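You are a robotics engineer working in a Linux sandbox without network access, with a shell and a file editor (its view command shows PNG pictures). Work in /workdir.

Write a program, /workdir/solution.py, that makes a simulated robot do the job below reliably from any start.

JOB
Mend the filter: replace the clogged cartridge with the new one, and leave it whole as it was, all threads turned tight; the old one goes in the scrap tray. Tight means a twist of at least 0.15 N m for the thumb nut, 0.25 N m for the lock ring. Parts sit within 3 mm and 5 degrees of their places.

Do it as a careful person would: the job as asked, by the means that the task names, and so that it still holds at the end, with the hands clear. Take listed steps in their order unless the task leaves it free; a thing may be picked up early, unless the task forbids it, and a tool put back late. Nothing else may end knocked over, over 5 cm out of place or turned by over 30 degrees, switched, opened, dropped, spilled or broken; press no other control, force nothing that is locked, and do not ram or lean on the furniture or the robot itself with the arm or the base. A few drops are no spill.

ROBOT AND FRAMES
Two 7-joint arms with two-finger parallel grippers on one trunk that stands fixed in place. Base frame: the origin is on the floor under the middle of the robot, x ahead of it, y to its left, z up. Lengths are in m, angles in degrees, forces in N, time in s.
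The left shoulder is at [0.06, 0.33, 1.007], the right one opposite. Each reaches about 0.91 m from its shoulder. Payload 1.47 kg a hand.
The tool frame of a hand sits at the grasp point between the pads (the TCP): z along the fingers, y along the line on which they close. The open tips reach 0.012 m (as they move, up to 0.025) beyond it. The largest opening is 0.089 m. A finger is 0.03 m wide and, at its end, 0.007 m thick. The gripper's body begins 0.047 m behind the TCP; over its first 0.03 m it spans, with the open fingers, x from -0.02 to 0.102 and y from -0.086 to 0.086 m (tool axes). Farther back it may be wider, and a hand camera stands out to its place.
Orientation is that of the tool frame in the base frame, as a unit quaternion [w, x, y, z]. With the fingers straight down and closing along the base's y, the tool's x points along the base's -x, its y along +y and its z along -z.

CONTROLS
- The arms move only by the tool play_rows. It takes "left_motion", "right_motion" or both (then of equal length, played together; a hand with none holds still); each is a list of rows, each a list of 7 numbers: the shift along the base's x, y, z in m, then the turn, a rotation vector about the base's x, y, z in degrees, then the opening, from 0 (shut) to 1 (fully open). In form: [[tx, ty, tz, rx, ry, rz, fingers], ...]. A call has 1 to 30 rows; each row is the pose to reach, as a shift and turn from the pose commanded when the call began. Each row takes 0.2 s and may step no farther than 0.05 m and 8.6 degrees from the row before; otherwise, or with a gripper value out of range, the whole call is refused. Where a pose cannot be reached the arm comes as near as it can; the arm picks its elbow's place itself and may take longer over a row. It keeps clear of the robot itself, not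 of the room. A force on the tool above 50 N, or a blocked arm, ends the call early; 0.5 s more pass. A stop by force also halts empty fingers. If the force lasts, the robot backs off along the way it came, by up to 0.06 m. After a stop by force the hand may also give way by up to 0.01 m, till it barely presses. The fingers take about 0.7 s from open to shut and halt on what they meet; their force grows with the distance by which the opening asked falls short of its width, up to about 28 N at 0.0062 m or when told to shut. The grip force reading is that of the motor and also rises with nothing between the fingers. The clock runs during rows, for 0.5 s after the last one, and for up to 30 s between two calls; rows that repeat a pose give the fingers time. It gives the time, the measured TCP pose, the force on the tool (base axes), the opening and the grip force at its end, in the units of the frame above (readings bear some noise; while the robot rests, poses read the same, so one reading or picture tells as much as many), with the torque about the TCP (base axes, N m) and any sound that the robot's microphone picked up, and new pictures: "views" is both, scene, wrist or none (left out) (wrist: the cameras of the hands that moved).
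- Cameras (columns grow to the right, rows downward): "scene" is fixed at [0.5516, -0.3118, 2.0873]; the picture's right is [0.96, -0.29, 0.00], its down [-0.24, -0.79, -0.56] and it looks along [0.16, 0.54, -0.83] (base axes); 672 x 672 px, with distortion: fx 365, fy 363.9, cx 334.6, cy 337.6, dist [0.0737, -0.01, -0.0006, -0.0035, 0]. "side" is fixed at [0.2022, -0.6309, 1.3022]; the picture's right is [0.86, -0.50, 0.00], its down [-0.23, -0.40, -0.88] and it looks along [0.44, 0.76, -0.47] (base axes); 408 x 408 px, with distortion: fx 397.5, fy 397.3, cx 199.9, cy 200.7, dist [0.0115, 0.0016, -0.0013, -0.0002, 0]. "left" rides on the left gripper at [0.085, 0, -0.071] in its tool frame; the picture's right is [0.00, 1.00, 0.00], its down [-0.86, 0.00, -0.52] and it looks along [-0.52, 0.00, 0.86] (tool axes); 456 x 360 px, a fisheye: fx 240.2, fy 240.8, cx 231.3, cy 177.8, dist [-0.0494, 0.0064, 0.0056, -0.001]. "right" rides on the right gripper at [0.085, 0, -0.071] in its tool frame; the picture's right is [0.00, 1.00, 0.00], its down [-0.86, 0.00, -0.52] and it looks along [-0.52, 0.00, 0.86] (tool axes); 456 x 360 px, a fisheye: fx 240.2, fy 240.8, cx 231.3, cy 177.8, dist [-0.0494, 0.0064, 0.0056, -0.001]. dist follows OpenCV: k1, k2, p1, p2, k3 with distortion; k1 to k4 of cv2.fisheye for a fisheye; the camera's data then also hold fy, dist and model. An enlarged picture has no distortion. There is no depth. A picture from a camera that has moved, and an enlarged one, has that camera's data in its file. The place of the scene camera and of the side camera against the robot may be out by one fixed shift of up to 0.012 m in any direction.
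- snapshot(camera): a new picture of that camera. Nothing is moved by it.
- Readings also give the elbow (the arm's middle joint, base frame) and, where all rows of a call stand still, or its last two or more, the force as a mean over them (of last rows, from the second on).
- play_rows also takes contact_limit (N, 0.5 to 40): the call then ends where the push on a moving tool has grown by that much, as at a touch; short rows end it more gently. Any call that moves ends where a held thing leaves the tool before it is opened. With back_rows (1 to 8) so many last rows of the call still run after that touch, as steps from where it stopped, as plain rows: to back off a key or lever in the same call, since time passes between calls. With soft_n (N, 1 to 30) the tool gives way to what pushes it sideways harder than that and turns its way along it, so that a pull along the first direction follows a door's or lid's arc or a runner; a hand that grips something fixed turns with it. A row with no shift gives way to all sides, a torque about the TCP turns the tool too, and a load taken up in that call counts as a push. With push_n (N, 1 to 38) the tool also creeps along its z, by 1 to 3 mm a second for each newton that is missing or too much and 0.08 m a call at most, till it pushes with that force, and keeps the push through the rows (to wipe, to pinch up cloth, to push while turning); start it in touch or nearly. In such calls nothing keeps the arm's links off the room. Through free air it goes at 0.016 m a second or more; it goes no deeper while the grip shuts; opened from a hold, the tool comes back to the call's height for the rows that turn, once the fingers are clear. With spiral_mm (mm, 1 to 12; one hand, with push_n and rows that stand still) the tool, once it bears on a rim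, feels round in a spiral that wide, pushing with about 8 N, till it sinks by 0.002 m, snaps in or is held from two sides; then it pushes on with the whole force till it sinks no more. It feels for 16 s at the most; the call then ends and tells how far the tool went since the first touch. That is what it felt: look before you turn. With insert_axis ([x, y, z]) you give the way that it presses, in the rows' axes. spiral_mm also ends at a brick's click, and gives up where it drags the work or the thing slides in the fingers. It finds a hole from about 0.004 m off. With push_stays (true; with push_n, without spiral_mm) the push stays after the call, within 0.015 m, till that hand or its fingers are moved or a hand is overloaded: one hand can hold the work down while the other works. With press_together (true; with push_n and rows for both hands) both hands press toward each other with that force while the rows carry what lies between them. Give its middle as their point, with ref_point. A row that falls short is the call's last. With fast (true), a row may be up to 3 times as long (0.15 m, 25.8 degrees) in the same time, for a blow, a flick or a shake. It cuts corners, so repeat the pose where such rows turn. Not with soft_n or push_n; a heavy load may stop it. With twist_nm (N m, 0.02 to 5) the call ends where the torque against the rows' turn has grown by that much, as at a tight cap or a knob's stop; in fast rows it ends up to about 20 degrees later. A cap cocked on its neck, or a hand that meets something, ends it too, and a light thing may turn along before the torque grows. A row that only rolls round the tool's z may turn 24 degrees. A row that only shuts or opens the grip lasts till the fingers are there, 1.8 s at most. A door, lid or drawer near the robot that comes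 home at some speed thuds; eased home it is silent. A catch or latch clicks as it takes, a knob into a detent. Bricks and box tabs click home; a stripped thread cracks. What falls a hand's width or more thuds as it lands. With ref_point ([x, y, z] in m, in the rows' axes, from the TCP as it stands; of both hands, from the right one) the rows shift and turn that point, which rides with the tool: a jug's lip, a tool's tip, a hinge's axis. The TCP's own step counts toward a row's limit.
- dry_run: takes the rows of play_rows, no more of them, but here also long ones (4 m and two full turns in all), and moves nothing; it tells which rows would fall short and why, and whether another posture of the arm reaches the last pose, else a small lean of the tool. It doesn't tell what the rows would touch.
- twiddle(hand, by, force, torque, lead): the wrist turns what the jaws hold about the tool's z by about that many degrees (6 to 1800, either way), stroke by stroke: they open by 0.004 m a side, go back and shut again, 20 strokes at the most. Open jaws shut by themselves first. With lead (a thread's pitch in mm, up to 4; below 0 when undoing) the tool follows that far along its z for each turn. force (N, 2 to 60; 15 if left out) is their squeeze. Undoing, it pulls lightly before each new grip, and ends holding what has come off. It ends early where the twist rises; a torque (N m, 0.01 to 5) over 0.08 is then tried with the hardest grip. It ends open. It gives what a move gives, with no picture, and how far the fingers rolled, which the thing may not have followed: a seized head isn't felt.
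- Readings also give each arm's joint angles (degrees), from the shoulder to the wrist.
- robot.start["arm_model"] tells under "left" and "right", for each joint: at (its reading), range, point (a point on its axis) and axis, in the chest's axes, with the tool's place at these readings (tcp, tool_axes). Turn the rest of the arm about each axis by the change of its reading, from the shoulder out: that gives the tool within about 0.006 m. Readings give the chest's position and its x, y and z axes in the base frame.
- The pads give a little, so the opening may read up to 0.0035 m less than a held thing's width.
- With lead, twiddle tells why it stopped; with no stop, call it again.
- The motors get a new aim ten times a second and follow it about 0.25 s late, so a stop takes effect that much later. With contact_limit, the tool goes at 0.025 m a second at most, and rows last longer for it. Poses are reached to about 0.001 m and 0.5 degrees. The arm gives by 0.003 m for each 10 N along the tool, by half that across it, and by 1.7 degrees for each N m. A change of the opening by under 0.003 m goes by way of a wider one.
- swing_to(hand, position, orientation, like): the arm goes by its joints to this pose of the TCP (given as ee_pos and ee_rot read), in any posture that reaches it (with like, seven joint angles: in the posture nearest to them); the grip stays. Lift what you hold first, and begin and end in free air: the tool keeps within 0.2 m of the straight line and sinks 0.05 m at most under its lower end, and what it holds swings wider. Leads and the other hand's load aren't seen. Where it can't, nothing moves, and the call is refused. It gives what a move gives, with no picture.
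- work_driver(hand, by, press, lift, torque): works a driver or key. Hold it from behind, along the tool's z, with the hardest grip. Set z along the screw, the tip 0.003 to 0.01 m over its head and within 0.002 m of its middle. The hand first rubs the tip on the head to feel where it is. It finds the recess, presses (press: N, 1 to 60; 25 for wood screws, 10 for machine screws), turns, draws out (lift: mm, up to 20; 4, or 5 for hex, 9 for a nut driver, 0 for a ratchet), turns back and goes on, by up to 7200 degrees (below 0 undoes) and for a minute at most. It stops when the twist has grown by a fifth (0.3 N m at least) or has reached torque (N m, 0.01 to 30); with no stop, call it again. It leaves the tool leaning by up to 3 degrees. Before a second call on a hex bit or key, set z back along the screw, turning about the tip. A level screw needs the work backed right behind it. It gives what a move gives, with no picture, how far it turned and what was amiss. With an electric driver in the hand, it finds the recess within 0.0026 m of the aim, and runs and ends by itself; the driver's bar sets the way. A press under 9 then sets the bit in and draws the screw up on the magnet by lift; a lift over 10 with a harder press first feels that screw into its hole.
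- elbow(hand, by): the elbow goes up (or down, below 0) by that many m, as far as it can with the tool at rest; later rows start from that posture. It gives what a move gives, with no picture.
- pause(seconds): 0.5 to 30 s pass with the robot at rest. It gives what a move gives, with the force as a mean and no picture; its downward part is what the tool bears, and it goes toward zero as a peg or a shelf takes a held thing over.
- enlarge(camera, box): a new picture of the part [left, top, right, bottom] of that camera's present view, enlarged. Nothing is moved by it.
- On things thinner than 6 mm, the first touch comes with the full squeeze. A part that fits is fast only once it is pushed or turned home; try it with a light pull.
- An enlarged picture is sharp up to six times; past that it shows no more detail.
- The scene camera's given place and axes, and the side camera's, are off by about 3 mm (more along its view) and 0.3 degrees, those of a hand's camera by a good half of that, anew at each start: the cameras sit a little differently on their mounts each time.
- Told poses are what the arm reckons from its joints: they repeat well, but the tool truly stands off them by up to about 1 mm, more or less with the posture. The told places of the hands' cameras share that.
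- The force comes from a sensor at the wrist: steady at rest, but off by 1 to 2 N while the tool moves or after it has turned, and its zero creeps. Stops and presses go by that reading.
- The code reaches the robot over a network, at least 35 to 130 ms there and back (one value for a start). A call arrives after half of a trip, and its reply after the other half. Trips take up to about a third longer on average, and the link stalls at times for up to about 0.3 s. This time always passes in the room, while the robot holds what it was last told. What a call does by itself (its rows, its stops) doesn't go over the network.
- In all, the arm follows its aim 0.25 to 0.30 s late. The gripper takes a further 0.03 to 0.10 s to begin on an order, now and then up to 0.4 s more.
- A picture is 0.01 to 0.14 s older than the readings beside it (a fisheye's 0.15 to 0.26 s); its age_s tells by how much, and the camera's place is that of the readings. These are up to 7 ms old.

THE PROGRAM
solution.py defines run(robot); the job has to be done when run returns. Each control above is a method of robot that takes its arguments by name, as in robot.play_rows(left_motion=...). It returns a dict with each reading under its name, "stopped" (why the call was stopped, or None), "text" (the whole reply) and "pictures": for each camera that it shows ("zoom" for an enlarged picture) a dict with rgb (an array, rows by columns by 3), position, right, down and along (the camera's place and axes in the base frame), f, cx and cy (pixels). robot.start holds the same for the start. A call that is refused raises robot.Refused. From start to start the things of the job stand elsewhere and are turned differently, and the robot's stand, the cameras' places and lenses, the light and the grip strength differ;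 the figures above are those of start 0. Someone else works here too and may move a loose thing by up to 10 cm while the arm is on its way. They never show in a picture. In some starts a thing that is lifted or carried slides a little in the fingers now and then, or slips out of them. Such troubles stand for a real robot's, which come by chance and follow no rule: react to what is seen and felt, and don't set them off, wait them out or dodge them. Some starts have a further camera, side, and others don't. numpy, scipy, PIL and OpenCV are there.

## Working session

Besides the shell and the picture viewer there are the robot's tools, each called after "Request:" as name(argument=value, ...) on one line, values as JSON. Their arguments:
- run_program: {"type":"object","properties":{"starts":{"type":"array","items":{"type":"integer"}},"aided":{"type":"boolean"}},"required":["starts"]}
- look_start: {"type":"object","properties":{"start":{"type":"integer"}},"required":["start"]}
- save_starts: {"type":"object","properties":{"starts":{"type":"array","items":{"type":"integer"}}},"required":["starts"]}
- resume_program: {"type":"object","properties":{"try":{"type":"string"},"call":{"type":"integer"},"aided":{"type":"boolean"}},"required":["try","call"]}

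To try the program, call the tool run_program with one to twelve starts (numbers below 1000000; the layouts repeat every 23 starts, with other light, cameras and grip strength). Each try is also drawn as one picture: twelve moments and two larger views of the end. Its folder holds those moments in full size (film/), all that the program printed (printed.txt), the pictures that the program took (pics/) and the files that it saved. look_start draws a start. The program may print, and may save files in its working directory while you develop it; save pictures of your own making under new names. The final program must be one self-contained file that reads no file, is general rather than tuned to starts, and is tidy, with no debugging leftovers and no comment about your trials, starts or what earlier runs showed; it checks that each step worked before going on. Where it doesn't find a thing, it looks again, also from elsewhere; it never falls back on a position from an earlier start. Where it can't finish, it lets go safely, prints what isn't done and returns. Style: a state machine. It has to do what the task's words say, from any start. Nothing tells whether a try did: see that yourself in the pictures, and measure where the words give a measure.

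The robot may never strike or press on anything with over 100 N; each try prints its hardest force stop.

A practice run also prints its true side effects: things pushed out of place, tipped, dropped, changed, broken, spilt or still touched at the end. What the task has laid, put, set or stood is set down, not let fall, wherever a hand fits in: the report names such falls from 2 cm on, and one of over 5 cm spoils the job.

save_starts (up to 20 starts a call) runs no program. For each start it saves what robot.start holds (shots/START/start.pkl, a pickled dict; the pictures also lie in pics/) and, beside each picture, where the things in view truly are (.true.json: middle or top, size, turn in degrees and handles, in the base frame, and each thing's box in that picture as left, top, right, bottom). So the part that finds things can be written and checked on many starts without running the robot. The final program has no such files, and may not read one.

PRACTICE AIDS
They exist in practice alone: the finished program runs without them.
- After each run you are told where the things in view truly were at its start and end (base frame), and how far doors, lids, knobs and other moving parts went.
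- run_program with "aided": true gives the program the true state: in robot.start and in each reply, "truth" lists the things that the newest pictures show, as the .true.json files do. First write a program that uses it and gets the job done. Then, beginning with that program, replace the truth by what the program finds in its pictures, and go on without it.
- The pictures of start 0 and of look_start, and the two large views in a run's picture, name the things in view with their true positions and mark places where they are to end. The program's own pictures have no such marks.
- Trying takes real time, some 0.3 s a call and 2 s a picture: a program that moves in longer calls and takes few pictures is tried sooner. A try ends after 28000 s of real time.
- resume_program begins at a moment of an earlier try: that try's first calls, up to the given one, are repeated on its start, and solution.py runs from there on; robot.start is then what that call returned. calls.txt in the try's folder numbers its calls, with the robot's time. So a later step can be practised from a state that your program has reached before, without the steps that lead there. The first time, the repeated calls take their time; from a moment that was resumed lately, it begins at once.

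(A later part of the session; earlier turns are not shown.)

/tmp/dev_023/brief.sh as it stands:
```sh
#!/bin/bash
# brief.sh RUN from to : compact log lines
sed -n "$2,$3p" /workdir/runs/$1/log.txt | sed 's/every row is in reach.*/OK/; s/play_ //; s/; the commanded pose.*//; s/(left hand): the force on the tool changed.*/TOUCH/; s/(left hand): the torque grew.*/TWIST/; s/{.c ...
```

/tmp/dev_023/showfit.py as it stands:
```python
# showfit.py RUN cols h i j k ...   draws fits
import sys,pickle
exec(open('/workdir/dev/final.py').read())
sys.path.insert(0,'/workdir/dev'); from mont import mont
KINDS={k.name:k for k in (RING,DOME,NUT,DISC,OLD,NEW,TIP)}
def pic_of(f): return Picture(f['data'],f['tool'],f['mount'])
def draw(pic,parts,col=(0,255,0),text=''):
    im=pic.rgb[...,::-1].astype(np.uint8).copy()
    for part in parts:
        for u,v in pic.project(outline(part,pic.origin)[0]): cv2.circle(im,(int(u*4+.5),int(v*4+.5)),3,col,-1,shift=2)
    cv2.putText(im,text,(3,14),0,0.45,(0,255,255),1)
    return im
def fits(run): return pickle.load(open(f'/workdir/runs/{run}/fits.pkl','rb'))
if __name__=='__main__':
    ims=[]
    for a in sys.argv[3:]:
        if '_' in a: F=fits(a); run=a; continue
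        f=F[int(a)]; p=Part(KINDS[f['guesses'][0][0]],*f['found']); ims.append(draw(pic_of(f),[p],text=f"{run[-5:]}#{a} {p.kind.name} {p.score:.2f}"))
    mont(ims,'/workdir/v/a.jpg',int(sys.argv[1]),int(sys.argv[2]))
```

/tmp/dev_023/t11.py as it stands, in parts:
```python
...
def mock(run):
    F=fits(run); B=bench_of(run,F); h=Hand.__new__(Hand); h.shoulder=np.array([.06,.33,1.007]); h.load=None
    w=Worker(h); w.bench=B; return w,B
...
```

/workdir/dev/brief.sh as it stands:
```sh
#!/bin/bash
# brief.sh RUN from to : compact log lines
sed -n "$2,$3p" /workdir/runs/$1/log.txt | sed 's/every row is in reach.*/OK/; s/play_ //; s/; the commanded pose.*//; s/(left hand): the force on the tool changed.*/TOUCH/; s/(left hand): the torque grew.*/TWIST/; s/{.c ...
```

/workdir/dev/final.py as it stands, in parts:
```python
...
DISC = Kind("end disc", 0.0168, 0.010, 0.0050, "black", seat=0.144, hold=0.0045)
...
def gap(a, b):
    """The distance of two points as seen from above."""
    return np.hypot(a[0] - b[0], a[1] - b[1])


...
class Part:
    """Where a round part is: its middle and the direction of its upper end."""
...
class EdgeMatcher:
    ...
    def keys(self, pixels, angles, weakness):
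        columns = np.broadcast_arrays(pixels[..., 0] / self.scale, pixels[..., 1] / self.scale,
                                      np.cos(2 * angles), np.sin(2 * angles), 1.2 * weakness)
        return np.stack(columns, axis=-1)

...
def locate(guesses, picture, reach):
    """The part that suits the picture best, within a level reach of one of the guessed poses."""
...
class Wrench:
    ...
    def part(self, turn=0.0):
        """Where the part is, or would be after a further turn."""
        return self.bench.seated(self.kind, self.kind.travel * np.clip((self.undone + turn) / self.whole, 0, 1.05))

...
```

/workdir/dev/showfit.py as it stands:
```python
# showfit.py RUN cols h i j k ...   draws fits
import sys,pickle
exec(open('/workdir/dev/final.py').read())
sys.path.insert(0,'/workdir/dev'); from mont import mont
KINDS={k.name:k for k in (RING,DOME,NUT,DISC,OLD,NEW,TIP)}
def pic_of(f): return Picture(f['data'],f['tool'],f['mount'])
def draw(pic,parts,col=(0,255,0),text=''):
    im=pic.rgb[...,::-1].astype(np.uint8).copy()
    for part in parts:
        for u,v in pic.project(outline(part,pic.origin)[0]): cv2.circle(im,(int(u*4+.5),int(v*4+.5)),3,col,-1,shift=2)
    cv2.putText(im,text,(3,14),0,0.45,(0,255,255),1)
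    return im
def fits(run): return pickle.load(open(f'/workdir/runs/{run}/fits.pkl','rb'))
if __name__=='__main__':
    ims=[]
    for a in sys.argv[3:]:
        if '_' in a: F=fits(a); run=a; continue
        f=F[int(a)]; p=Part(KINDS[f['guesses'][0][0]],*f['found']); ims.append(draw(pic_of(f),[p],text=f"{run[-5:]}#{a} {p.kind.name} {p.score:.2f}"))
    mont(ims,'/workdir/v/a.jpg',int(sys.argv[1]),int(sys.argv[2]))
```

```bash
cd /workdir; grep -n "=====" runs/024_start84/log.txt | sed -n 6,12p; W=190 dev/brief.sh 024_start84 165 250
```

```text
157:===== park_nut t 270.7 call 132
179:===== park_nut t 307.2 call 150
206:===== park_nut t 367.7 call 171
225:===== park_nut t 406.9 call 187
244:===== park_nut t 449.1 call 203
263:===== park_nut t 490.4 call 219
282:===== park_nut t 530.8 call 235
139 pause dropping<take_off<park_nut t=286.7 p=[0.6794,0.173,0.8568] h=-132.1 a=90.2 F=[0.3,-0.2,0.1] Tz=0.01 w=0.0369
140 set_opening<dropping<take_off<park_nut t=287.9 p=[0.6794,0.173,0.8568] h=-132.1 a=90.2 F=[0.2,-0.3,0.1] Tz=0.0 w=0.0
!!!!! park_nut Setback the thumb nut slipped out
141 set_opening<release<clear_hand<attempt t=289.2 p=[0.6794,0.173,0.8568] h=-132.1 a=90.2 F=[0.3,-0.3,0.0] Tz=0.0 w=0.018
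142 move<clear_hand<attempt t=291.3 p=[0.6793,0.1729,0.9585] h=-132.1 a=90.2 F=[0.2,-0.2,0.0] Tz=0.01 w=0.018
143 move<is_seated<clear_hand<attempt t=292.3 p=[0.6793,0.1729,0.9585] h=-132.1 a=90.2 F=[0.5,-0.1,-0.3] Tz=0.01 w=0.018
144 move<misfit<_mis<is_seated t=297.1 p=[0.7141,0.1889,0.9586] h=-12.2 a=90.0 F=[0.1,-0.6,0.0] Tz=0.01 w=0.018
145 set_opening<misfit<_mis<is_seated t=298.1 p=[0.7141,0.1889,0.9587] h=-12.2 a=90.0 F=[0.2,-0.4,0.1] Tz=0.02 w=0.0109
146 feel<misfit<_mis<is_seated t=299.8 p=[0.7142,0.1889,0.9396] h=-12.2 a=90.1 F=[-0.2,0.0,0.1] Tz=-0.01 w=0.0109
147 feel<misfit<_mis<is_seated t=302.2 p=[0.7144,0.1889,0.9254] h=-12.2 a=90.0 F=[0.1,0.1,-0.4] Tz=0.01 w=0.0109
148 move<misfit<_mis<is_seated t=303.3 p=[0.7138,0.1889,0.9594] h=-12.2 a=90.0 F=[0.3,0.0,-0.4] Tz=0.01 w=0.0109
      MISFIT thumb nut -9.0
149 move<withdraw<go_aloft<clear_hand t=305.8 p=[0.5483,0.2246,1.0299] h=-12.2 a=90.0 F=[0.1,0.2,0.0] Tz=0.0 w=0.0109
150 swing swing<go_aloft<clear_hand<attempt t=307.2 p=[0.5303,0.18,1.1199] h=0.2 a=60.1 F=[0.2,0.6,-0.2] Tz=-0.03 w=0.0109
===== park_nut t 307.2 call 150
151 swing swing<go_aloft<overview<candidates t=308.0 p=[0.5302,0.1797,1.1201] h=0.2 a=60.2 F=[0.0,0.2,-0.1] Tz=0.0 w=0.0109
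152 set_opening<overview<candidates<search t=309.4 p=[0.5302,0.1797,1.1201] h=0.2 a=60.2 F=[0.1,0.2,0.1] Tz=0.0 w=0.0883
153 snaps snapshot<overview<candidates<search 
154 enlar look<candidates<search<whereabouts 
      FIT#16 thumb nut c=[0.6829 0.1775 0.7669] tilt=0 hd=0 score=0.39 moved=10.7 true=[0.678,0.176,0.773] tilt 90 err=[ 4.9  1.5 -6.1] 0.2s
      FIT#17 thumb nut c=[0.6783 0.1761 0.7723] tilt=89 hd=15 score=0.84 moved=7.1 true=[0.678,0.176,0.773] tilt 90 err=[ 0.3  0.1 -0.7] 0.5s
      FIT#18 thumb nut c=[0.6597 0.1639 0.7727] tilt=39 hd=-5 score=0.48 moved=15.5 true=[0.678,0.176,0.773] tilt 90 err=[-18.3 -12.1  -0.3] 1.0s
155 dry_r reaches<choose<take_from_bench<pick OK
156 set_opening<take_from_bench<pick<take_off t=315.2 p=[0.5302,0.1797,1.1201] h=0.2 a=60.2 F=[-0.2,0.4,0.0] Tz=-0.02 w=0.0397
157 move<take_from_bench<pick<take_off t=321.8 p=[0.665,0.1731,0.8458] h=-164.6 a=110.1 F=[0.1,0.5,-0.2] Tz=-0.03 w=0.0397
158 enlar look<sight<take_from_bench<pick 
      FIT#19 thumb nut c=[0.6788 0.1756 0.773 ] tilt=91 hd=15 score=0.84 moved=0.9 true=[0.678,0.176,0.773] tilt 90 err=[ 0.8 -0.4 -0. ] 0.1s
159 move<take_from_bench<pick<take_off t=323.0 p=[0.6663,0.1724,0.8462] h=-164.6 a=110.1 F=[0.3,0.6,0.1] Tz=-0.03 w=0.0397
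160 feel<take<take_from_bench<pick t=326.2 p=[0.6653,0.1719,0.7906] h=-164.6 a=110.1 F=[-0.2,-0.2,0.3] Tz=0.01 w=0.0397
161 set_opening<shut_on<take<take_from_bench t=327.3 p=[0.6654,0.1718,0.7909] h=-164.6 a=110.1 F=[0.0,-0.4,0.4] Tz=0.01 w=0.0232
162 feel<lift<dropping<take_off t=328.9 p=[0.6658,0.1713,0.8063] h=-164.6 a=110.1 F=[0.1,0.2,-0.6] Tz=0.0 w=0.0232
163 move<lift<dropping<take_off t=331.9 p=[0.6659,0.1719,0.9694] h=-164.6 a=110.1 F=[0.3,-0.1,-0.5] Tz=0.01 w=0.0232
164 dry_r reaches<choose<park<take_off left hand would fall short: row 5,6,7,8,9,10,11,12 (row 5: the arm is stretched; short by 0.022 m and 34.0 degrees; another posture of the arm reaches 
165 dry_r reaches<choose<park<take_off OK
166 move<set_down<park<take_off t=361.9 p=[0.8147,0.387,0.8024] h=-114.9 a=111.5 F=[0.2,0.1,-0.3] Tz=0.02 w=0.0232
167 move<set_down<park<take_off t=362.7 p=[0.8144,0.3867,0.802] h=-114.8 a=111.4 F=[0.0,-0.2,-0.5] Tz=0.02 w=0.0232
168 feel<set_down<park<take_off t=365.3 p=[0.8144,0.3877,0.7789] h=-114.8 a=111.4 F=[-0.1,-0.1,0.2] Tz=0.01 w=0.0232 stopped in row 10 TOUCH
169 set_opening<release<set_down<park t=366.3 p=[0.8144,0.3877,0.7789] h=-114.8 a=111.4 F=[-0.2,0.2,0.4] Tz=-0.01 w=0.0412
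170 move<set_down<park<take_off t=367.7 p=[0.815,0.3877,0.8347] h=-115.0 a=111.5 F=[0.0,0.1,0.1] Tz=0.0 w=0.0412
171 enlar look<sight<set_down<park 
      FIT#20 thumb nut c=[0.8205 0.4004 0.76  ] tilt=91 hd=66 score=0.76 moved=0.6 true=[0.82,0.4,0.761] tilt 90 err=[ 0.5  0.4 -1. ] 0.2s
===== park_nut t 367.7 call 171
172 dry_r reaches<choose<take_from_bench<pick OK
173 set_opening<take_from_bench<pick<take_off t=369.6 p=[0.8146,0.3875,0.8334] h=-114.8 a=111.1 F=[-0.1,-0.2,0.3] Tz=0.0 w=0.0403
174 move<take_from_bench<pick<take_off t=370.8 p=[0.8166,0.3932,0.8337] h=-114.1 a=119.8 F=[0.1,-0.2,-0.3] Tz=0.0 w=0.04
175 enlar look<sight<take_from_bench<pick 
      FIT#21 thumb nut c=[0.821  0.4001 0.761 ] tilt=90 hd=65 score=0.76 moved=1.5 true=[0.82,0.4,0.761] tilt 90 err=[ 1.   0.1 -0. ] 0.1s
176 move<take_from_bench<pick<take_off t=372.1 p=[0.8175,0.3924,0.8347] h=-114.7 a=119.8 F=[0.1,-0.1,0.0] Tz=0.02 w=0.04
177 feel<take<take_from_bench<pick t=375.3 p=[0.8171,0.3926,0.7789] h=-114.7 a=119.8 F=[0.1,0.0,0.1] Tz=0.0 w=0.0403
178 set_opening<shut_on<take<take_from_bench t=376.3 p=[0.8172,0.3926,0.7791] h=-114.7 a=119.8 F=[0.3,0.2,0.1] Tz=-0.01 w=0.0232
179 feel<lift<dropping<take_off t=377.9 p=[0.8175,0.3924,0.7936] h=-114.7 a=119.8 F=[0.0,0.1,-0.5] Tz=-0.02 w=0.0232
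180 move<lift<dropping<take_off t=380.9 p=[0.8092,0.3917,0.9697] h=-114.7 a=119.8 F=[0.0,-0.2,-0.5] Tz=-0.01 w=0.0232
181 dry_r reaches<choose<park<take_off left hand would fall short: row 3,4,5,6,7,8,9,10,11 (row 3: the arm is stretched; short by 0.016 m and 37.0 degrees; another posture of the arm reaches
182 dry_r reaches<choose<park<take_off OK
183 move<set_down<park<take_off t=401.7 p=[0.8161,0.3916,0.8025] h=-114.7 a=119.8 F=[0.0,-0.4,-0.4] Tz=0.01 w=0.0232
184 feel<set_down<park<take_off t=404.4 p=[0.8169,0.3924,0.7792] h=-114.6 a=119.6 F=[0.1,0.0,0.1] Tz=0.01 w=0.0232 stopped in row 11 TOUCH
185 set_opening<release<set_down<park t=405.5 p=[0.8169,0.3924,0.7792] h=-114.6 a=119.6 F=[0.2,0.0,-0.1] Tz=0.02 w=0.0412
186 move<set_down<park<take_off t=406.9 p=[0.8166,0.392,0.8343] h=-114.7 a=119.6 F=[-0.1,-0.3,0.0] Tz=-0.01 w=0.0412
187 enlar look<sight<set_down<park 
      FIT#22 thumb nut c=[0.8212 0.4    0.761 ] tilt=90 hd=65 score=0.75 moved=1.2 true=[0.821,0.4,0.761] tilt 90 err=[ 0.2  0.  -0. ] 0.2s
===== park_nut t 406.9 call 187
188 dry_r reaches<choose<take_from_bench<pick OK
189 set_opening<take_from_bench<pick<take_off t=408.7 p=[0.8166,0.3921,0.8343] h=-114.6 a=119.6 F=[0.2,-0.1,-0.1] Tz=0.0 w=0.04
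190 move<take_from_bench<pick<take_off t=409.8 p=[0.8177,0.3926,0.8345] h=-114.6 a=119.8 F=[-0.2,-0.1,-0.1] Tz=-0.02 w=0.04
191 enlar look<sight<take_from_bench<pick 
      FIT#23 thumb nut c=[0.8209 0.3998 0.7599] tilt=90 hd=65 score=0.76 moved=0.3 true=[0.821,0.4,0.761] tilt 90 err=[-0.1 -0.2 -1.1] 0.2s
192 move<take_from_bench<pick<take_off t=411.0 p=[0.8177,0.3927,0.8345] h=-114.6 a=119.9 F=[0.0,0.1,0.2] Tz=-0.01 w=0.04
193 feel<take<take_from_bench<pick t=414.3 p=[0.8172,0.3922,0.7793] h=-115.1 a=119.9 F=[-0.1,-0.1,-0.1] Tz=-0.01 w=0.04
194 set_opening<shut_on<take<take_from_bench t=415.5 p=[0.8172,0.3923,0.7793] h=-115.2 a=119.9 F=[0.4,-0.4,0.0] Tz=0.04 w=0.0232
195 feel<lift<dropping<take_off t=417.1 p=[0.8173,0.3919,0.7939] h=-115.2 a=119.9 F=[0.1,0.5,-0.9] Tz=0.0 w=0.0232
196 move<lift<dropping<take_off t=420.3 p=[0.8092,0.3912,0.9708] h=-115.2 a=119.9 F=[-0.3,-0.1,-0.3] Tz=-0.02 w=0.0232
197 dry_r reaches<choose<park<take_off left hand would fall short: row 3,4,5,6,7,8,9,10,11 (row 3: the arm is stretched; short by 0.016 m and 37.0 degrees; another posture of the arm reaches
198 dry_r reaches<choose<park<take_off OK
199 move<set_down<park<take_off t=443.9 p=[0.8163,0.3929,0.8029] h=-114.5 a=119.9 F=[-0.3,0.2,-1.0] Tz=-0.01 w=0.0232
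200 feel<set_down<park<take_off t=446.6 p=[0.8167,0.3927,0.7792] h=-114.6 a=119.9 F=[0.2,0.2,0.4] Tz=-0.01 w=0.0232 stopped in row 11 TOUCH
201 set_opening<release<set_down<park t=447.6 p=[0.8166,0.3927,0.779] h=-114.6 a=119.9 F=[-0.1,0.2,0.5] Tz=-0.01 w=0.0412
202 move<set_down<park<take_off t=449.1 p=[0.8162,0.3922,0.8356] h=-114.7 a=119.9 F=[-0.3,0.0,0.1] Tz=-0.04 w=0.0412
203 enlar look<sight<set_down<park 
      FIT#24 thumb nut c=[0.8204 0.3993 0.7617] tilt=91 hd=66 score=0.74 moved=0.8 true=[0.82,0.4,0.761] tilt 90 err=[ 0.4 -0.7  0.7] 0.2s
===== park_nut t 449.1 call 203
204 dry_r reaches<choose<take_from_bench<pick OK
205 set_opening<take_from_bench<pick<take_off t=451.0 p=[0.8163,0.3924,0.8356] h=-114.7 a=119.9 F=[-0.1,0.2,-0.2] Tz=-0.02 w=0.0397
206 move<take_from_bench<pick<take_off t=452.0 p=[0.8168,0.3921,0.835] h=-113.9 a=119.9 F=[-0.1,0.2,-0.3] Tz=-0.02 w=0.0397
207 enlar look<sight<take_from_bench<pick 
      FIT#25 thumb nut c=[0.8206 0.3997 0.7605] tilt=90 hd=65 score=0.76 moved=0.3 true=[0.82,0.4,0.761] tilt 90 err=[ 0.6 -0.3 -0.5] 0.1s
208 move<take_from_bench<pick<take_off t=453.2 p=[0.8167,0.3921,0.8345] h=-114.7 a=119.9 F=[-0.3,0.3,0.0] Tz=-0.02 w=0.0397
```

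```bash
cd /workdir; cat dev/t11.py; ls dev; sed -n 1,40p dev/t19.py
```

```text
# planner coverage for dropped parts
import sys,glob,time; sys.path.insert(0,'/workdir/dev')
from t9 import *
def mock(run):
    F=fits(run); B=bench_of(run,F); h=Hand.__new__(Hand); h.shoulder=np.array([.06,.33,1.007]); h.load=None
    w=Worker(h); w.bench=B; return w,B
def best(w,part):
    t=time.time(); r=next(w.grips(part),None)
    return (None if r is None else (round(r[0],1),round(wrap(r[1].heading)),r[1].pitch,(r[1].to_tool(part).centre[:2]*1000).round().tolist())),round(time.time()-t,1)
if __name__=='__main__':
    w,B=mock('019_start62'); print(best(w,Part(OLD,np.array([.701,.024,.769]),direction(79))))
    w,B=mock('019_start67'); print(best(w,Part(NUT,np.array([.642,.068,.759]),UP)))
    w,B=mock('019_start60'); print(best(w,Part(NUT,np.array([.629,-.0227,.761]),direction(151))))
    rng=np.random.default_rng(0)
    for kind in (NUT,DISC,NEW,DOME):
        for lying in (0,1):
            n=ok=0; T=0; bad=[]
            while n<25:
                w,B=mock(rng.choice(['019_start62','019_start67','019_start60','019_start65'])) if n%5==0 else (w,B)
                p=B.axis+rng.uniform(.03,.2)*direction(rng.uniform(0,360))
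                part=B.resting(kind,p,direction(rng.uniform(0,360)) if lying else UP)
                if B.clearance(part)<0: continue
                r,t=best(w,part); n+=1; ok+=r is not None; T=max(T,t)
                if r is None: bad.append((round(1000*B.clearance(part)),round(gap(p,w.hand.shoulder),2)))
            print(kind.name,lying,ok,'/',n,'max t',T,bad)
brief.sh
build.sh
data.py
e1.py
e10.py
e2.py
e3.py
e4.py
e5.py
e6.py
e7.py
e8.py
e9.py
ev.sh
final.py
harness.py
kin.py
lib0.py
mont.py
mounts.pkl
old1
p1_base.py
p2_vision.py
p3_bench.py
p4_hand.py
p5_work.py
p6_job.py
showfit.py
sub.py
t1.py
t10.py
t11.py
t12.py
t13.py
t14.py
t15.py
t16.py
t17.py
t18.py
t19.py
t2.py
t20.py
t3.py
t4.py
t5.py
t6.py
t7.py
t8.py
t9.py
turns.py
x1.py
x2.py
x3.py
x4.py
# coverage near the filter with raking
import sys; sys.path.insert(0,'/workdir/dev')
import showfit as S
from t11 import *
class Got(Exception): pass
def try_rake(w,part):
    def choose(ranked):
        r=next(ranked,None); raise Got(r,sys._getframe(1).f_locals['way'])
    w.choose=choose
    try: w.rake(part)
    except Got as g: return g.args
def solve(w,B,part):
    for n in range(3):
        if best(w,part)[0]: return n
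        r,way=try_rake(w,part)
        if r is None: return None
        part=B.resting(part.kind,part.centre+way,part.axis)
def opened(run):
    w,B=mock(run); B.parts[DOME]=B.resting(DOME,np.array([.4,.7,0]),UP); return w,B
def one(a):
    run,kind,lying=a; kind=KINDS[kind]; w,B=opened(run); rng=np.random.default_rng(1); out=[]
    while len(out)<20:
        p=B.axis+rng.uniform(.03,.085)*direction(rng.uniform(0,360))
        part=B.resting(kind,p,direction(rng.uniform(0,360)) if lying else UP)
        if B.clearance(part)<0 or -0.003<B.plate.beside(p)<kind.radius or -0.003<B.mat.beside(p)<kind.radius: continue
        r=solve(w,B,part)
        out.append(r if r is not None else f"{kind.name[-4:]}{lying} r={1000*gap(p,B.axis):.0f} bearing={wrap(heading_of(p-B.axis)-w.hand.outward(B.axis)):.0f} clear={1000*B.clearance(part):.0f} plate={1000*B.plate.beside(p):.0f} far={gap(p,w.hand.shoulder):.2f}")
    return out
if __name__=='__main__':
    w,B=opened('023_start83'); part=Part(DISC,np.array([.646,.16,.766]),UP); print(try_rake(w,part),solve(w,B,part))
    R=sum(Pool(2).map(one,[(r,k,0) for r in ('019_start62','019_start67','023_start83') for k in ('thumb nut','end disc')]),[])
    print(len(R),Counter(r for r in R if not isinstance(r,str))); print(*[r for r in R if isinstance(r,str)],sep='\n')
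```

```bash
cd /workdir; sed -n 1,60p dev/t9.py; cat dev/sub.py; cat > dev/t21.py <<'EOF'
import sys; sys.path.insert(0,'/workdir/dev')
from t11 import *
w,B=mock('024_start84')
print(B.axis,B.mat,B.tray,B.parts.keys())
F=fits('024_start84')
T=F[-1]['truth']
for k,t in T.items(): print(k,t['centre'],t.get('tilt'))
EOF
python3 dev/t21.py
```

```text
# recognise on saved search pictures
import sys,glob,re; sys.path.insert(0,'/workdir/dev')
from showfit import *
from multiprocessing import Pool
import json
def loadpic(path):
    d=json.load(open(path[:-4]+'.json')); d={k:np.array(v) if isinstance(v,list) else v for k,v in d.items()}; d['rgb']=cv2.imread(path)[...,::-1].copy(); return Picture(d,np.eye(3),np.zeros(6))
NAMES={'dome':'filter dome'}
def bench_of(run,F):
    first=[p for p in sorted(glob.glob(f'/workdir/runs/{run}/pics/*_left.png')) if not p.split('/')[-1].startswith('000')][0]
    pic=loadpic(first); B=Bench(pic); B.axis=at_height(F[0]['found'][0],0); B.find_plate(pic); return B
def one(run):
    F=fits(run); B=bench_of(run,F); w=Worker(None); w.bench=B; out=[]; seen=set()
    for i,f in enumerate(F):
        if len(f['guesses'])<5: continue
        kind=KINDS[f['guesses'][0][0]]; pic=pic_of(f); place=pic.behind(f['guesses'][0][1],B.level)
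        key=(kind.name,*np.round(place[:2]/0.015))
        if key in seen: continue
        seen.add(key)
        B.parts={}
        for k in (DOME,NUT,DISC,OLD,NEW):
            t=f['truth'].get(NAMES.get(k.name,k.name))
            if t and t['tilt']<5 and k is not kind: B.parts[k]=Part(k,np.array(t['centre']),UP)
        p=w.recognise(kind,pic,place); t=f['truth'].get(NAMES.get(kind.name,kind.name)); c=np.array(t['centre'])
        out.append((gap(c,pic.behind(place,c[2]))<0.06 and c[2]>.7, run[-7:],i,kind.name,round(p.score,2),round(1000*np.linalg.norm(p.centre-c)),t['tilt'],int(p.lying)))
    return out
if __name__=='__main__':
    R=sum(Pool(8).map(one,[x.split('/')[-1] for x in sorted(glob.glob('/workdir/runs/'+sys.argv[1]))]),[])
    for near in (True,False):
        print('TRUE' if near else 'FALSE')
        for k in KINDS:
            L=sorted([r for r in R if r[0]==near and r[3]==k],key=lambda r:r[4])
            if L: print(' ',k,' '.join(f"{r[4]}"+(f"/{r[5]}mm" if near else '')+('L' if r[7] else '')+(f"[{r[1][-2:]}#{r[2]}]" if (near and (r[4]<.45 or r[5]>5)) or (not near and r[4]>.25) else '') for r in L if near or r[4]>0), '' if near else f'({len(L)})')
def sub(path, old, new, count=1):
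    path = '/workdir/dev/' + path
    s = open(path).read()
    assert s.count(old) >= 1, (path, old[:60])
    assert count != 1 or s.count(old) == 1, ('many', path, old[:60])
    open(path, 'w').write(s.replace(old, new))
[0.71218132 0.18862588 0.        ] Block(centre=array([0.76669807, 0.19545662, 0.7445    ]), half=array([0.1358867 , 0.31994978, 0.0045    ]), heading=0.5456575751304626) Block(centre=array([ 0.76875, -0.04375,  0.764  ]), half=array([0.06625, 0.05625, 0.015  ]), heading=90.0) dict_keys([])
filter head [0.714, 0.189, 0.829] 0
new cartridge [0.693, 0.345, 0.785] 0
end disc [0.714, 0.189, 0.893] 0
filter dome [0.74, 0.459, 0.804] 0
thumb nut [0.82, 0.4, 0.761] 90
lock ring [0.74, 0.46, 0.758] 0
clogged cartridge [0.714, 0.189, 0.852] 0Traceback (most recent call last):
  File "/workdir/dev/t21.py", line 7, in <module>
    for k,t in T.items(): print(k,t['centre'],t.get('tilt'))
                                  ~^^^^^^^^^^
KeyError: 'centre'
```

```bash
cd /workdir; for s in 86 87; do n=$(grep -n "INJECTED DROP park_disc" runs/024_start$s/log.txt | cut -d: -f1); echo "== $s $n"; tail -n +$n runs/024_start$s/log.txt | grep -E "=====|!!!!!|INJECTED|FIT#|rake|fall short|shut_on" | head -32 | sed 's/ q=\[[^]]*\]//; s/play_ //; s/, /,/g; s/^ *//' | cut -c1-170; done
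```

```text
== 86 232
INJECTED DROP park_disc [0.6855 0.2251 0.8236]
!!!!! park_disc Setback the end disc slipped out
===== park_disc t 380.7 call 203
FIT#22 end disc c=[0.6467 0.3109 0.7546] tilt=0 hd=0 score=0.30 moved=14.3 true=[0.681,0.21,0.766] tilt 0 err=[-34.3 100.9 -11.4] 0.1s
FIT#23 end disc c=[0.6515 0.3195 0.7664] tilt=88 hd=147 score=0.45 moved=19.6 true=[0.681,0.21,0.766] tilt 0 err=[-29.5 109.5   0.4] 0.5s
FIT#24 end disc c=[0.6593 0.3166 0.761 ] tilt=21 hd=-162 score=0.36 moved=14.5 true=[0.681,0.21,0.766] tilt 0 err=[-21.7 106.6  -5. ] 1.0s
FIT#25 end disc c=[0.6809 0.2101 0.7666] tilt=0 hd=0 score=0.61 moved=11.2 true=[0.681,0.21,0.766] tilt 0 err=[-0.1  0.1  0.6] 0.2s
FIT#26 end disc c=[0.6796 0.1992 0.7785] tilt=92 hd=117 score=0.33 moved=19.2 true=[0.681,0.21,0.766] tilt 0 err=[ -1.4 -10.8  12.5] 0.6s
FIT#27 end disc c=[0.6798 0.2099 0.7719] tilt=17 hd=-159 score=0.71 moved=10.7 true=[0.681,0.21,0.766] tilt 0 err=[-1.2 -0.1  5.9] 0.9s
211 enlar look<candidates<search<rake {'camera': 'left','box': [141,98,201,158]}
FIT#28 end disc c=[0.6467 0.311  0.7546] tilt=0 hd=0 score=0.34 moved=14.3 true=[0.681,0.21,0.766] tilt 0 err=[-34.3 101.  -11.4] 0.1s
FIT#29 end disc c=[0.6552 0.3182 0.7662] tilt=92 hd=135 score=0.43 moved=17.6 true=[0.681,0.21,0.766] tilt 0 err=[-25.8 108.2   0.2] 0.5s
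FIT#30 end disc c=[0.6652 0.323  0.7606] tilt=22 hd=38 score=0.35 moved=22.1 true=[0.681,0.21,0.766] tilt 0 err=[-15.8 113.   -5.4] 0.9s
212 enlar look<candidates<search<rake {'camera': 'left','box': [181,83,241,143]}
FIT#31 end disc c=[0.6807 0.21   0.7666] tilt=0 hd=0 score=0.58 moved=12.1 true=[0.681,0.21,0.766] tilt 0 err=[-0.3  0.   0.6] 0.1s
FIT#32 end disc c=[0.6722 0.2034 0.7784] tilt=92 hd=46 score=0.37 moved=19.7 true=[0.681,0.21,0.766] tilt 0 err=[-8.8 -6.6 12.4] 0.6s
FIT#33 end disc c=[0.6795 0.2098 0.7722] tilt=17 hd=-159 score=0.71 moved=11.7 true=[0.681,0.21,0.766] tilt 0 err=[-1.5 -0.2  6.2] 1.0s
!!!!! park_disc Setback the end disc cannot be reached
===== park_disc t 397.5 call 214
215 dry_r reaches<choose<rake<take_from_bench every row is in reach
216 move<rake<take_from_bench<pick t=402.6 p=[0.673,0.214,0.9619] h=-10.9 a=40.1 F=[0.2,0.3,0.0] Tz=-0.05 w=0.0885
217 enlar look<sight<rake<take_from_bench {'camera': 'left','box': [199,216,269,286]}
FIT#34 end disc c=[0.681  0.2086 0.7692] tilt=12 hd=-149 score=0.70 moved=1.7 true=[0.681,0.21,0.766] tilt 0 err=[-0.  -1.4  3.2] 0.3s
FIT#35 end disc c=[0.6681 0.3251 0.7546] tilt=0 hd=0 score=0.31 moved=23.2 true=[0.681,0.21,0.766] tilt 0 err=[-12.9 115.1 -11.4] 0.2s
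FIT#36 end disc c=[0.6527 0.3208 0.7666] tilt=87 hd=148 score=0.40 moved=20.6 true=[0.681,0.21,0.766] tilt 0 err=[-28.3 110.8   0.6] 0.7s
FIT#37 end disc c=[0.6623 0.3151 0.7642] tilt=39 hd=-156 score=0.35 moved=13.7 true=[0.681,0.21,0.766] tilt 0 err=[-18.7 105.1  -1.8] 1.8s
FIT#38 end disc c=[0.6806 0.2096 0.7666] tilt=0 hd=0 score=0.58 moved=11.7 true=[0.681,0.21,0.766] tilt 0 err=[-0.4 -0.4  0.6] 0.2s
FIT#39 end disc c=[0.667  0.2051 0.7783] tilt=92 hd=30 score=0.37 moved=22.0 true=[0.681,0.21,0.766] tilt 0 err=[-14.   -4.9  12.3] 0.9s
FIT#40 end disc c=[0.6796 0.2095 0.772 ] tilt=17 hd=-158 score=0.71 moved=11.1 true=[0.681,0.21,0.766] tilt 0 err=[-1.4 -0.5  6. ] 1.4s
FIT#41 end disc c=[0.6757 0.2778 0.7546] tilt=0 hd=0 score=0.21 moved=22.3 true=[0.681,0.21,0.766] tilt 0 err=[ -5.3  67.8 -11.4] 0.2s
FIT#42 end disc c=[0.6765 0.2798 0.7663] tilt=89 hd=137 score=0.34 moved=21.0 true=[0.681,0.21,0.766] tilt 0 err=[-4.5 69.8  0.3] 0.7s
FIT#43 end disc c=[0.6757 0.2783 0.7608] tilt=22 hd=-125 score=0.24 moved=21.5 true=[0.681,0.21,0.766] tilt 0 err=[-5.3 68.3 -5.2] 1.4s
== 87 254
INJECTED DROP park_disc [0.7103 0.1703 0.8336]
!!!!! park_disc Setback the end disc slipped out
===== park_disc t 424.5 call 223
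FIT#22 end disc c=[0.6844 0.2601 0.754 ] tilt=0 hd=0 score=0.33 moved=15.9 true=[0.669,0.154,0.766] tilt 180 err=[ 15.4 106.1 -12. ] 0.3s
FIT#23 end disc c=[0.7019 0.2563 0.7658] tilt=91 hd=118 score=0.35 moved=23.1 true=[0.669,0.154,0.766] tilt 180 err=[ 32.9 102.3  -0.2] 1.4s
FIT#24 end disc c=[0.6845 0.2601 0.7593] tilt=23 hd=-156 score=0.38 moved=16.6 true=[0.669,0.154,0.766] tilt 180 err=[ 15.5 106.1  -6.7] 2.6s
FIT#25 end disc c=[0.6682 0.1555 0.766 ] tilt=0 hd=0 score=0.67 moved=2.1 true=[0.669,0.154,0.766] tilt 180 err=[-0.8  1.5 -0. ] 0.2s
FIT#26 end disc c=[0.6594 0.1353 0.7779] tilt=93 hd=154 score=0.41 moved=20.0 true=[0.669,0.154,0.766] tilt 180 err=[ -9.6 -18.7  11.9] 0.8s
FIT#27 end disc c=[0.6677 0.1557 0.7721] tilt=17 hd=159 score=0.78 moved=2.0 true=[0.669,0.154,0.766] tilt 180 err=[-1.3  1.7  6.1] 1.7s
FIT#28 end disc c=[0.6714 0.1536 0.754 ] tilt=0 hd=0 score=0.61 moved=1.6 true=[0.669,0.154,0.766] tilt 180 err=[  2.4  -0.4 -12. ] 0.1s
FIT#29 end disc c=[0.6692 0.1544 0.766 ] tilt=0 hd=0 score=0.70 moved=1.4 true=[0.669,0.154,0.766] tilt 180 err=[ 0.2  0.4 -0. ] 0.1s
FIT#30 end disc c=[0.6789 0.2682 0.754 ] tilt=0 hd=0 score=0.34 moved=22.6 true=[0.669,0.154,0.766] tilt 180 err=[  9.9 114.2 -12. ] 0.3s
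FIT#31 end disc c=[0.6874 0.2533 0.7659] tilt=88 hd=136 score=0.46 moved=9.2 true=[0.669,0.154,0.766] tilt 180 err=[18.4 99.3 -0.1] 1.1s
FIT#32 end disc c=[0.6846 0.2597 0.7593] tilt=23 hd=-157 score=0.38 moved=13.7 true=[0.669,0.154,0.766] tilt 180 err=[ 15.6 105.7  -6.7] 2.0s
FIT#33 end disc c=[0.6686 0.1554 0.766 ] tilt=0 hd=0 score=0.66 moved=3.2 true=[0.669,0.154,0.766] tilt 180 err=[-0.4  1.4 -0. ] 0.4s
FIT#34 end disc c=[0.6599 0.1353 0.7778] tilt=93 hd=155 score=0.42 moved=20.6 true=[0.669,0.154,0.766] tilt 180 err=[ -9.1 -18.7  11.8] 1.2s
FIT#35 end disc c=[0.668  0.1557 0.7723] tilt=17 hd=159 score=0.79 moved=2.5 true=[0.669,0.154,0.766] tilt 180 err=[-1.   1.7  6.3] 1.5s
FIT#36 end disc c=[0.6693 0.1541 0.7645] tilt=13 hd=150 score=0.75 moved=1.8 true=[0.669,0.154,0.766] tilt 180 err=[ 0.3  0.1 -1.5] 0.3s
FIT#37 end disc c=[0.6693 0.1541 0.7675] tilt=13 hd=151 score=0.80 moved=1.7 true=[0.669,0.154,0.766] tilt 180 err=[0.3 0.1 1.5] 0.3s
FIT#38 end disc c=[0.6948 0.2679 0.754 ] tilt=0 hd=0 score=0.32 moved=24.3 true=[0.669,0.154,0.766] tilt 180 err=[ 25.8 113.9 -12. ] 0.2s
FIT#39 end disc c=[0.6965 0.2533 0.7657] tilt=91 hd=118 score=0.34 moved=15.2 true=[0.669,0.154,0.766] tilt 180 err=[27.5 99.3 -0.3] 0.7s
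FIT#40 end disc c=[0.6817 0.2592 0.7636] tilt=41 hd=-161 score=0.39 moved=16.7 true=[0.669,0.154,0.766] tilt 180 err=[ 12.7 105.2  -2.4] 1.6s
FIT#41 end disc c=[0.6682 0.1553 0.766 ] tilt=0 hd=0 score=0.67 moved=3.4 true=[0.669,0.154,0.766] tilt 180 err=[-0.8  1.3 -0. ] 0.2s
FIT#42 end disc c=[0.6596 0.1353 0.7777] tilt=93 hd=155 score=0.42 moved=20.8 true=[0.669,0.154,0.766] tilt 180 err=[ -9.4 -18.7  11.7] 0.7s
FIT#43 end disc c=[0.6677 0.1555 0.772 ] tilt=17 hd=159 score=0.78 moved=2.7 true=[0.669,0.154,0.766] tilt 180 err=[-1.3  1.5  6. ] 2.2s
FIT#44 end disc c=[0.6917 0.187  0.754 ] tilt=0 hd=0 score=0.38 moved=23.1 true=[0.669,0.154,0.766] tilt 180 err=[ 22.7  33.  -12. ] 0.4s
FIT#45 end disc c=[0.7008 0.1983 0.7658] tilt=88 hd=71 score=0.42 moved=6.6 true=[0.669,0.154,0.766] tilt 180 err=[31.8 44.3 -0.2] 1.5s
FIT#46 end disc c=[0.691  0.1884 0.7604] tilt=22 hd=-126 score=0.39 moved=21.3 true=[0.669,0.154,0.766] tilt 180 err=[22.  34.4 -5.6] 2.6s
FIT#47 end disc c=[0.8535 0.2579 0.754 ] tilt=0 hd=0 score=0.35 moved=8.6 true=[0.669,0.154,0.766] tilt 180 err=[184.5 103.9 -12. ] 0.7s
FIT#48 end disc c=[0.8291 0.265  0.7657] tilt=90 hd=109 score=0.37 moved=23.1 true=[0.669,0.154,0.766] tilt 180 err=[160.1 111.   -0.3] 1.3s
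FIT#49 end disc c=[0.8576 0.2563 0.7603] tilt=24 hd=171 score=0.43 moved=6.9 true=[0.669,0.154,0.766] tilt 180 err=[188.6 102.3  -5.7] 0.9s
FIT#50 end disc c=[0.7004 0.2804 0.754 ] tilt=0 hd=0 score=0.33 moved=15.0 true=[0.669,0.154,0.766] tilt 180 err=[ 31.4 126.4 -12. ] 0.4s
```

```bash
cd /workdir; sed -n 1,50p dev/showfit.py; cd dev; COLS=3 H=420 python3 showfit.py 024_start87 25 27 29 37 36 33
```

```text
# showfit.py RUN cols h i j k ...   draws fits
import sys,pickle
exec(open('/workdir/dev/final.py').read())
sys.path.insert(0,'/workdir/dev'); from mont import mont
KINDS={k.name:k for k in (RING,DOME,NUT,DISC,OLD,NEW,TIP)}
def pic_of(f): return Picture(f['data'],f['tool'],f['mount'])
def draw(pic,parts,col=(0,255,0),text=''):
    im=pic.rgb[...,::-1].astype(np.uint8).copy()
    for part in parts:
        for u,v in pic.project(outline(part,pic.origin)[0]): cv2.circle(im,(int(u*4+.5),int(v*4+.5)),3,col,-1,shift=2)
    cv2.putText(im,text,(3,14),0,0.45,(0,255,255),1)
    return im
def fits(run): return pickle.load(open(f'/workdir/runs/{run}/fits.pkl','rb'))
if __name__=='__main__':
    ims=[]
    for a in sys.argv[3:]:
        if '_' in a: F=fits(a); run=a; continue
        f=F[int(a)]; p=Part(KINDS[f['guesses'][0][0]],*f['found']); ims.append(draw(pic_of(f),[p],text=f"{run[-5:]}#{a} {p.kind.name} {p.score:.2f}"))
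    mont(ims,'/workdir/v/a.jpg',int(sys.argv[1]),int(sys.argv[2]))Traceback (most recent call last):
  File "/workdir/dev/showfit.py", line 18, in <module>
    f=F[int(a)]; p=Part(KINDS[f['guesses'][0][0]],*f['found']); ims.append(draw(pic_of(f),[p],text=f"{run[-5:]}#{a} {p.kind.name} {p.score:.2f}"))
      ^
NameError: name 'F' is not defined
```

View /workdir/v/a.jpg

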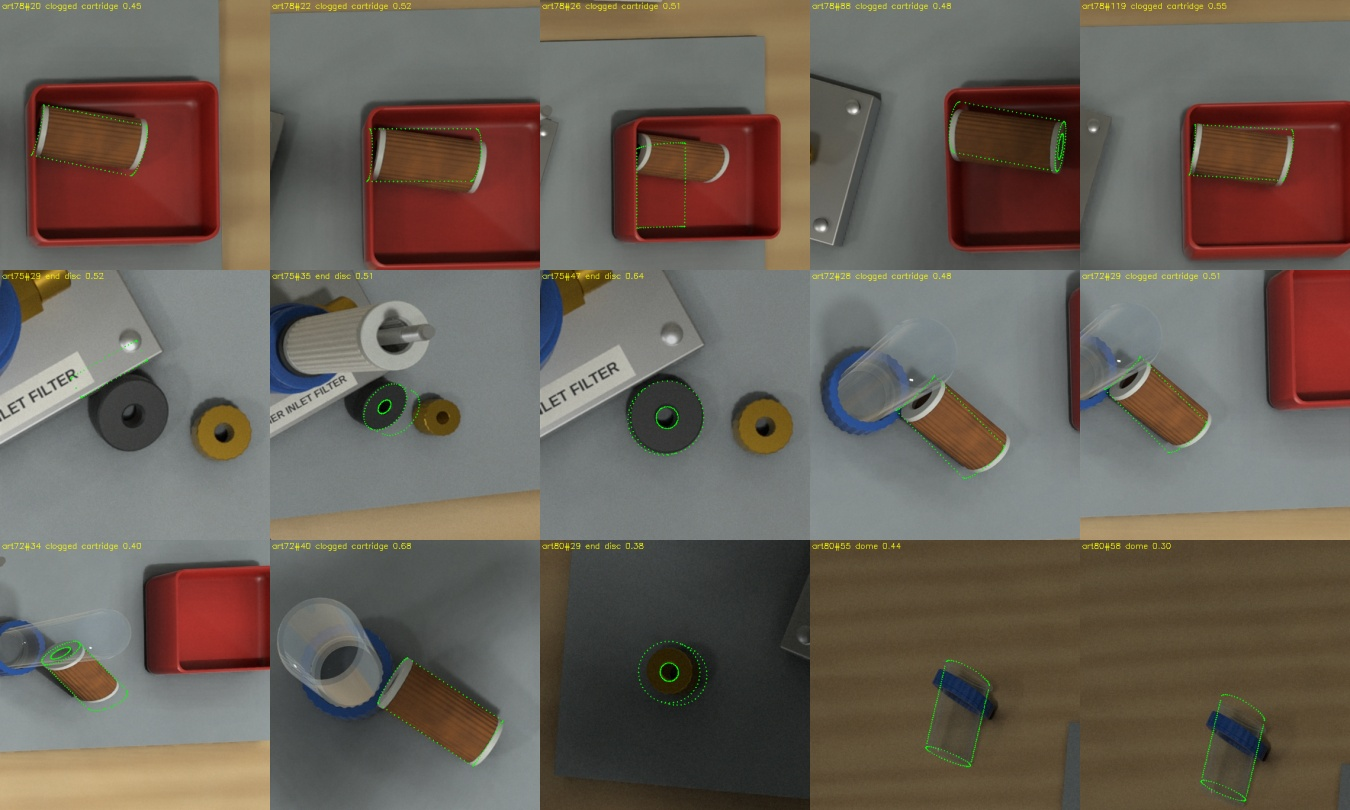

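```bash
cd /workdir/dev; python3 showfit.py 4 340 024_start87 25 27 29 37 024_start86 25 27 34 31
```

```text
(no output)
```

View /workdir/v/a.jpg

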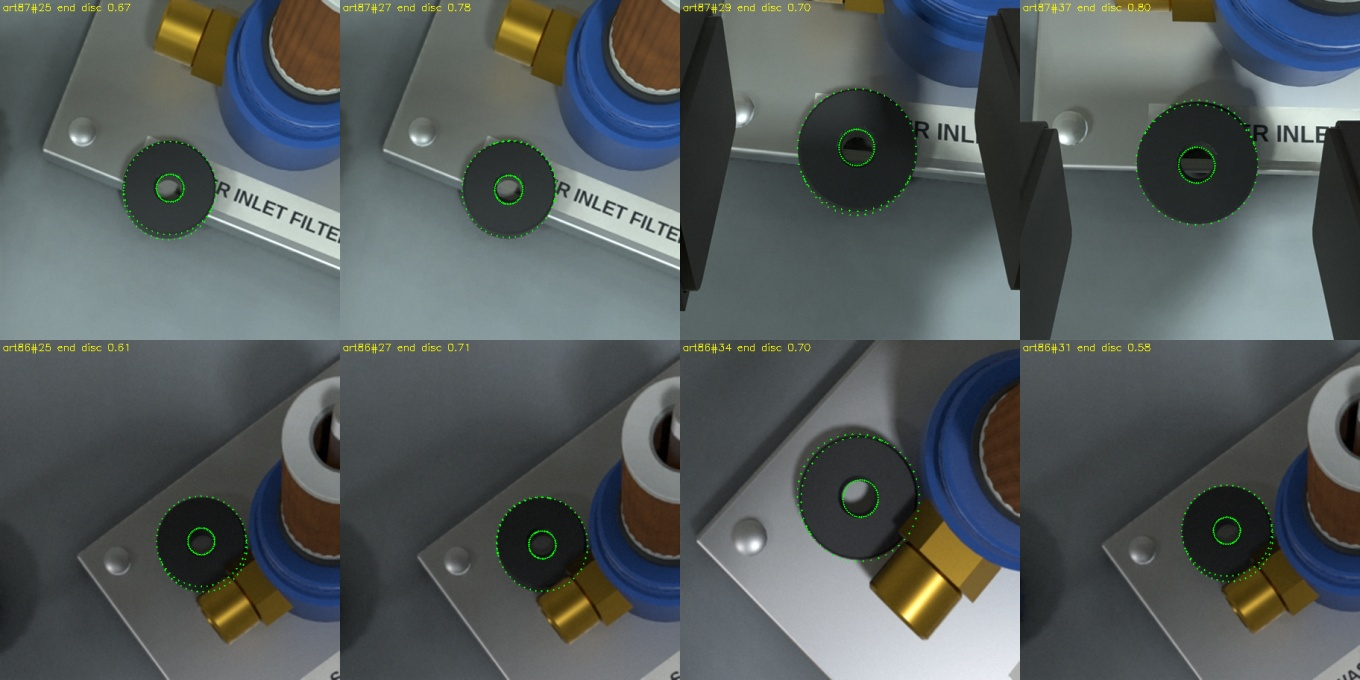

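```bash
cd /workdir/dev; cat t18.py; cat > t22.py <<'EOF'
# disc fits with and without the inner arc, all saved single-guess fits
import sys,glob; sys.path.insert(0,'/workdir/dev')
import showfit as S
from showfit import *
from multiprocessing import Pool
old=S.outline
def new(part,eye):
    p,t=old(part,eye)
    if part.kind is DISC:
        sight=eye-part.centre; rel=p-part.centre; al=rel@part.axis; rad=rel-al[:,None]*part.axis; r=np.linalg.norm(rad,axis=1)
        facing=al*(sight@part.axis)>0
        inner=facing&(r>0.016)&(abs(al)>0.00499)&(rad@sight/r>DISC.radius)&(abs(sight@part.axis)>DISC.length/2+0.15*np.linalg.norm(sight))
        return p[~inner],t[~inner]
    return p,t
def one(run):
    out=[]
    try: F=fits(run)
    except Exception: return out
    for i,f in enumerate(F):
        t=f['truth'].get('end disc')
        if f['guesses'][0][0]!='end disc' or len(f['guesses'])>1 or not t or 5<t['tilt']<175: continue
        c=np.array(t['centre']); g=Part(DISC,*f['guesses'][0][1:])
        if np.linalg.norm(g.centre-c)>0.004 or abs(g.axis[2])<0.9998: continue
        r=[]
        for o in (old,new):
            S.outline=o; p=locate([g],pic_of(f),f['reach']); r+=[1000*gap(p.centre,c),p.score]
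        out.append((c[2],*r))
    return out
if __name__=='__main__':
    R=np.array(sum(Pool(2).map(one,[x.split('/')[-1] for x in sorted(glob.glob('/workdir/runs/02[1-4]_*'))]),[]))
    for lo,hi in ((.7,.8),(.8,.9),(.9,1.1)):
        r=R[(R[:,0]>lo)&(R[:,0]<=hi)]; print(lo,len(r),'err',np.percentile(r[:,1],[50,90,100]).round(2),np.percentile(r[:,3],[50,90,100]).round(2),'score',np.percentile(r[:,2],[0,10,50]).round(2),np.percentile(r[:,4],[0,10,50]).round(2))
EOF
time python3 t22.py
```

```text
# flat parts: the three families side by side
import sys,glob; sys.path.insert(0,'/workdir/dev')
import showfit as S
from t9 import *
def one(run):
    F=fits(run); B=bench_of(run,F); w=Worker(None); w.bench=B; out=[]; seen=set()
    got=[]; v=B.verified
    def spy(p,pic): r=v(p,pic); got.append(r); return r
    B.verified=spy
    for i,f in enumerate(F):
        kind=KINDS[f['guesses'][0][0]]
        if len(f['guesses'])<5 or not kind.flat: continue
        pic=pic_of(f); place=pic.behind(f['guesses'][0][1],B.level); t=f['truth'].get(kind.name); c=np.array(t['centre'])
        key=(kind.name,*np.round(place[:2]/0.01))
        if key in seen or gap(c,pic.behind(place,c[2]))>0.025: continue
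        seen.add(key); got.clear(); w.recognise(kind,pic,place)
        out.append(f"{run[-2:]}#{i} {kind.name[-4:]} true tilt {t['tilt']} z {c[2]}: "+' | '.join(f"{p.score:.2f} t{np.degrees(np.arccos(p.axis[2])):.0f} e{1000*gap(p.centre,c):.0f}" for p in got))
    return out
if __name__=='__main__':
    print(*sum(Pool(2).map(one,[x.split('/')[-1] for a in sys.argv[1:] for x in sorted(glob.glob('/workdir/runs/'+a))]),[]),sep='\n')
0.7 119 err [1.43 2.12 2.54] [1.56 2.27 2.57] score [0.47 0.6  0.64] [0.53 0.6  0.66]
0.8 28 err [1.   1.83 2.21] [1.01 1.63 2.1 ] score [0.52 0.56 0.64] [0.46 0.56 0.62]
0.9 11 err [0.75 1.79 1.92] [0.92 1.59 1.92] score [0.54 0.58 0.6 ] [0.54 0.54 0.59]
real	0m26.145s
user	0m33.650s
sys	0m6.204s
```

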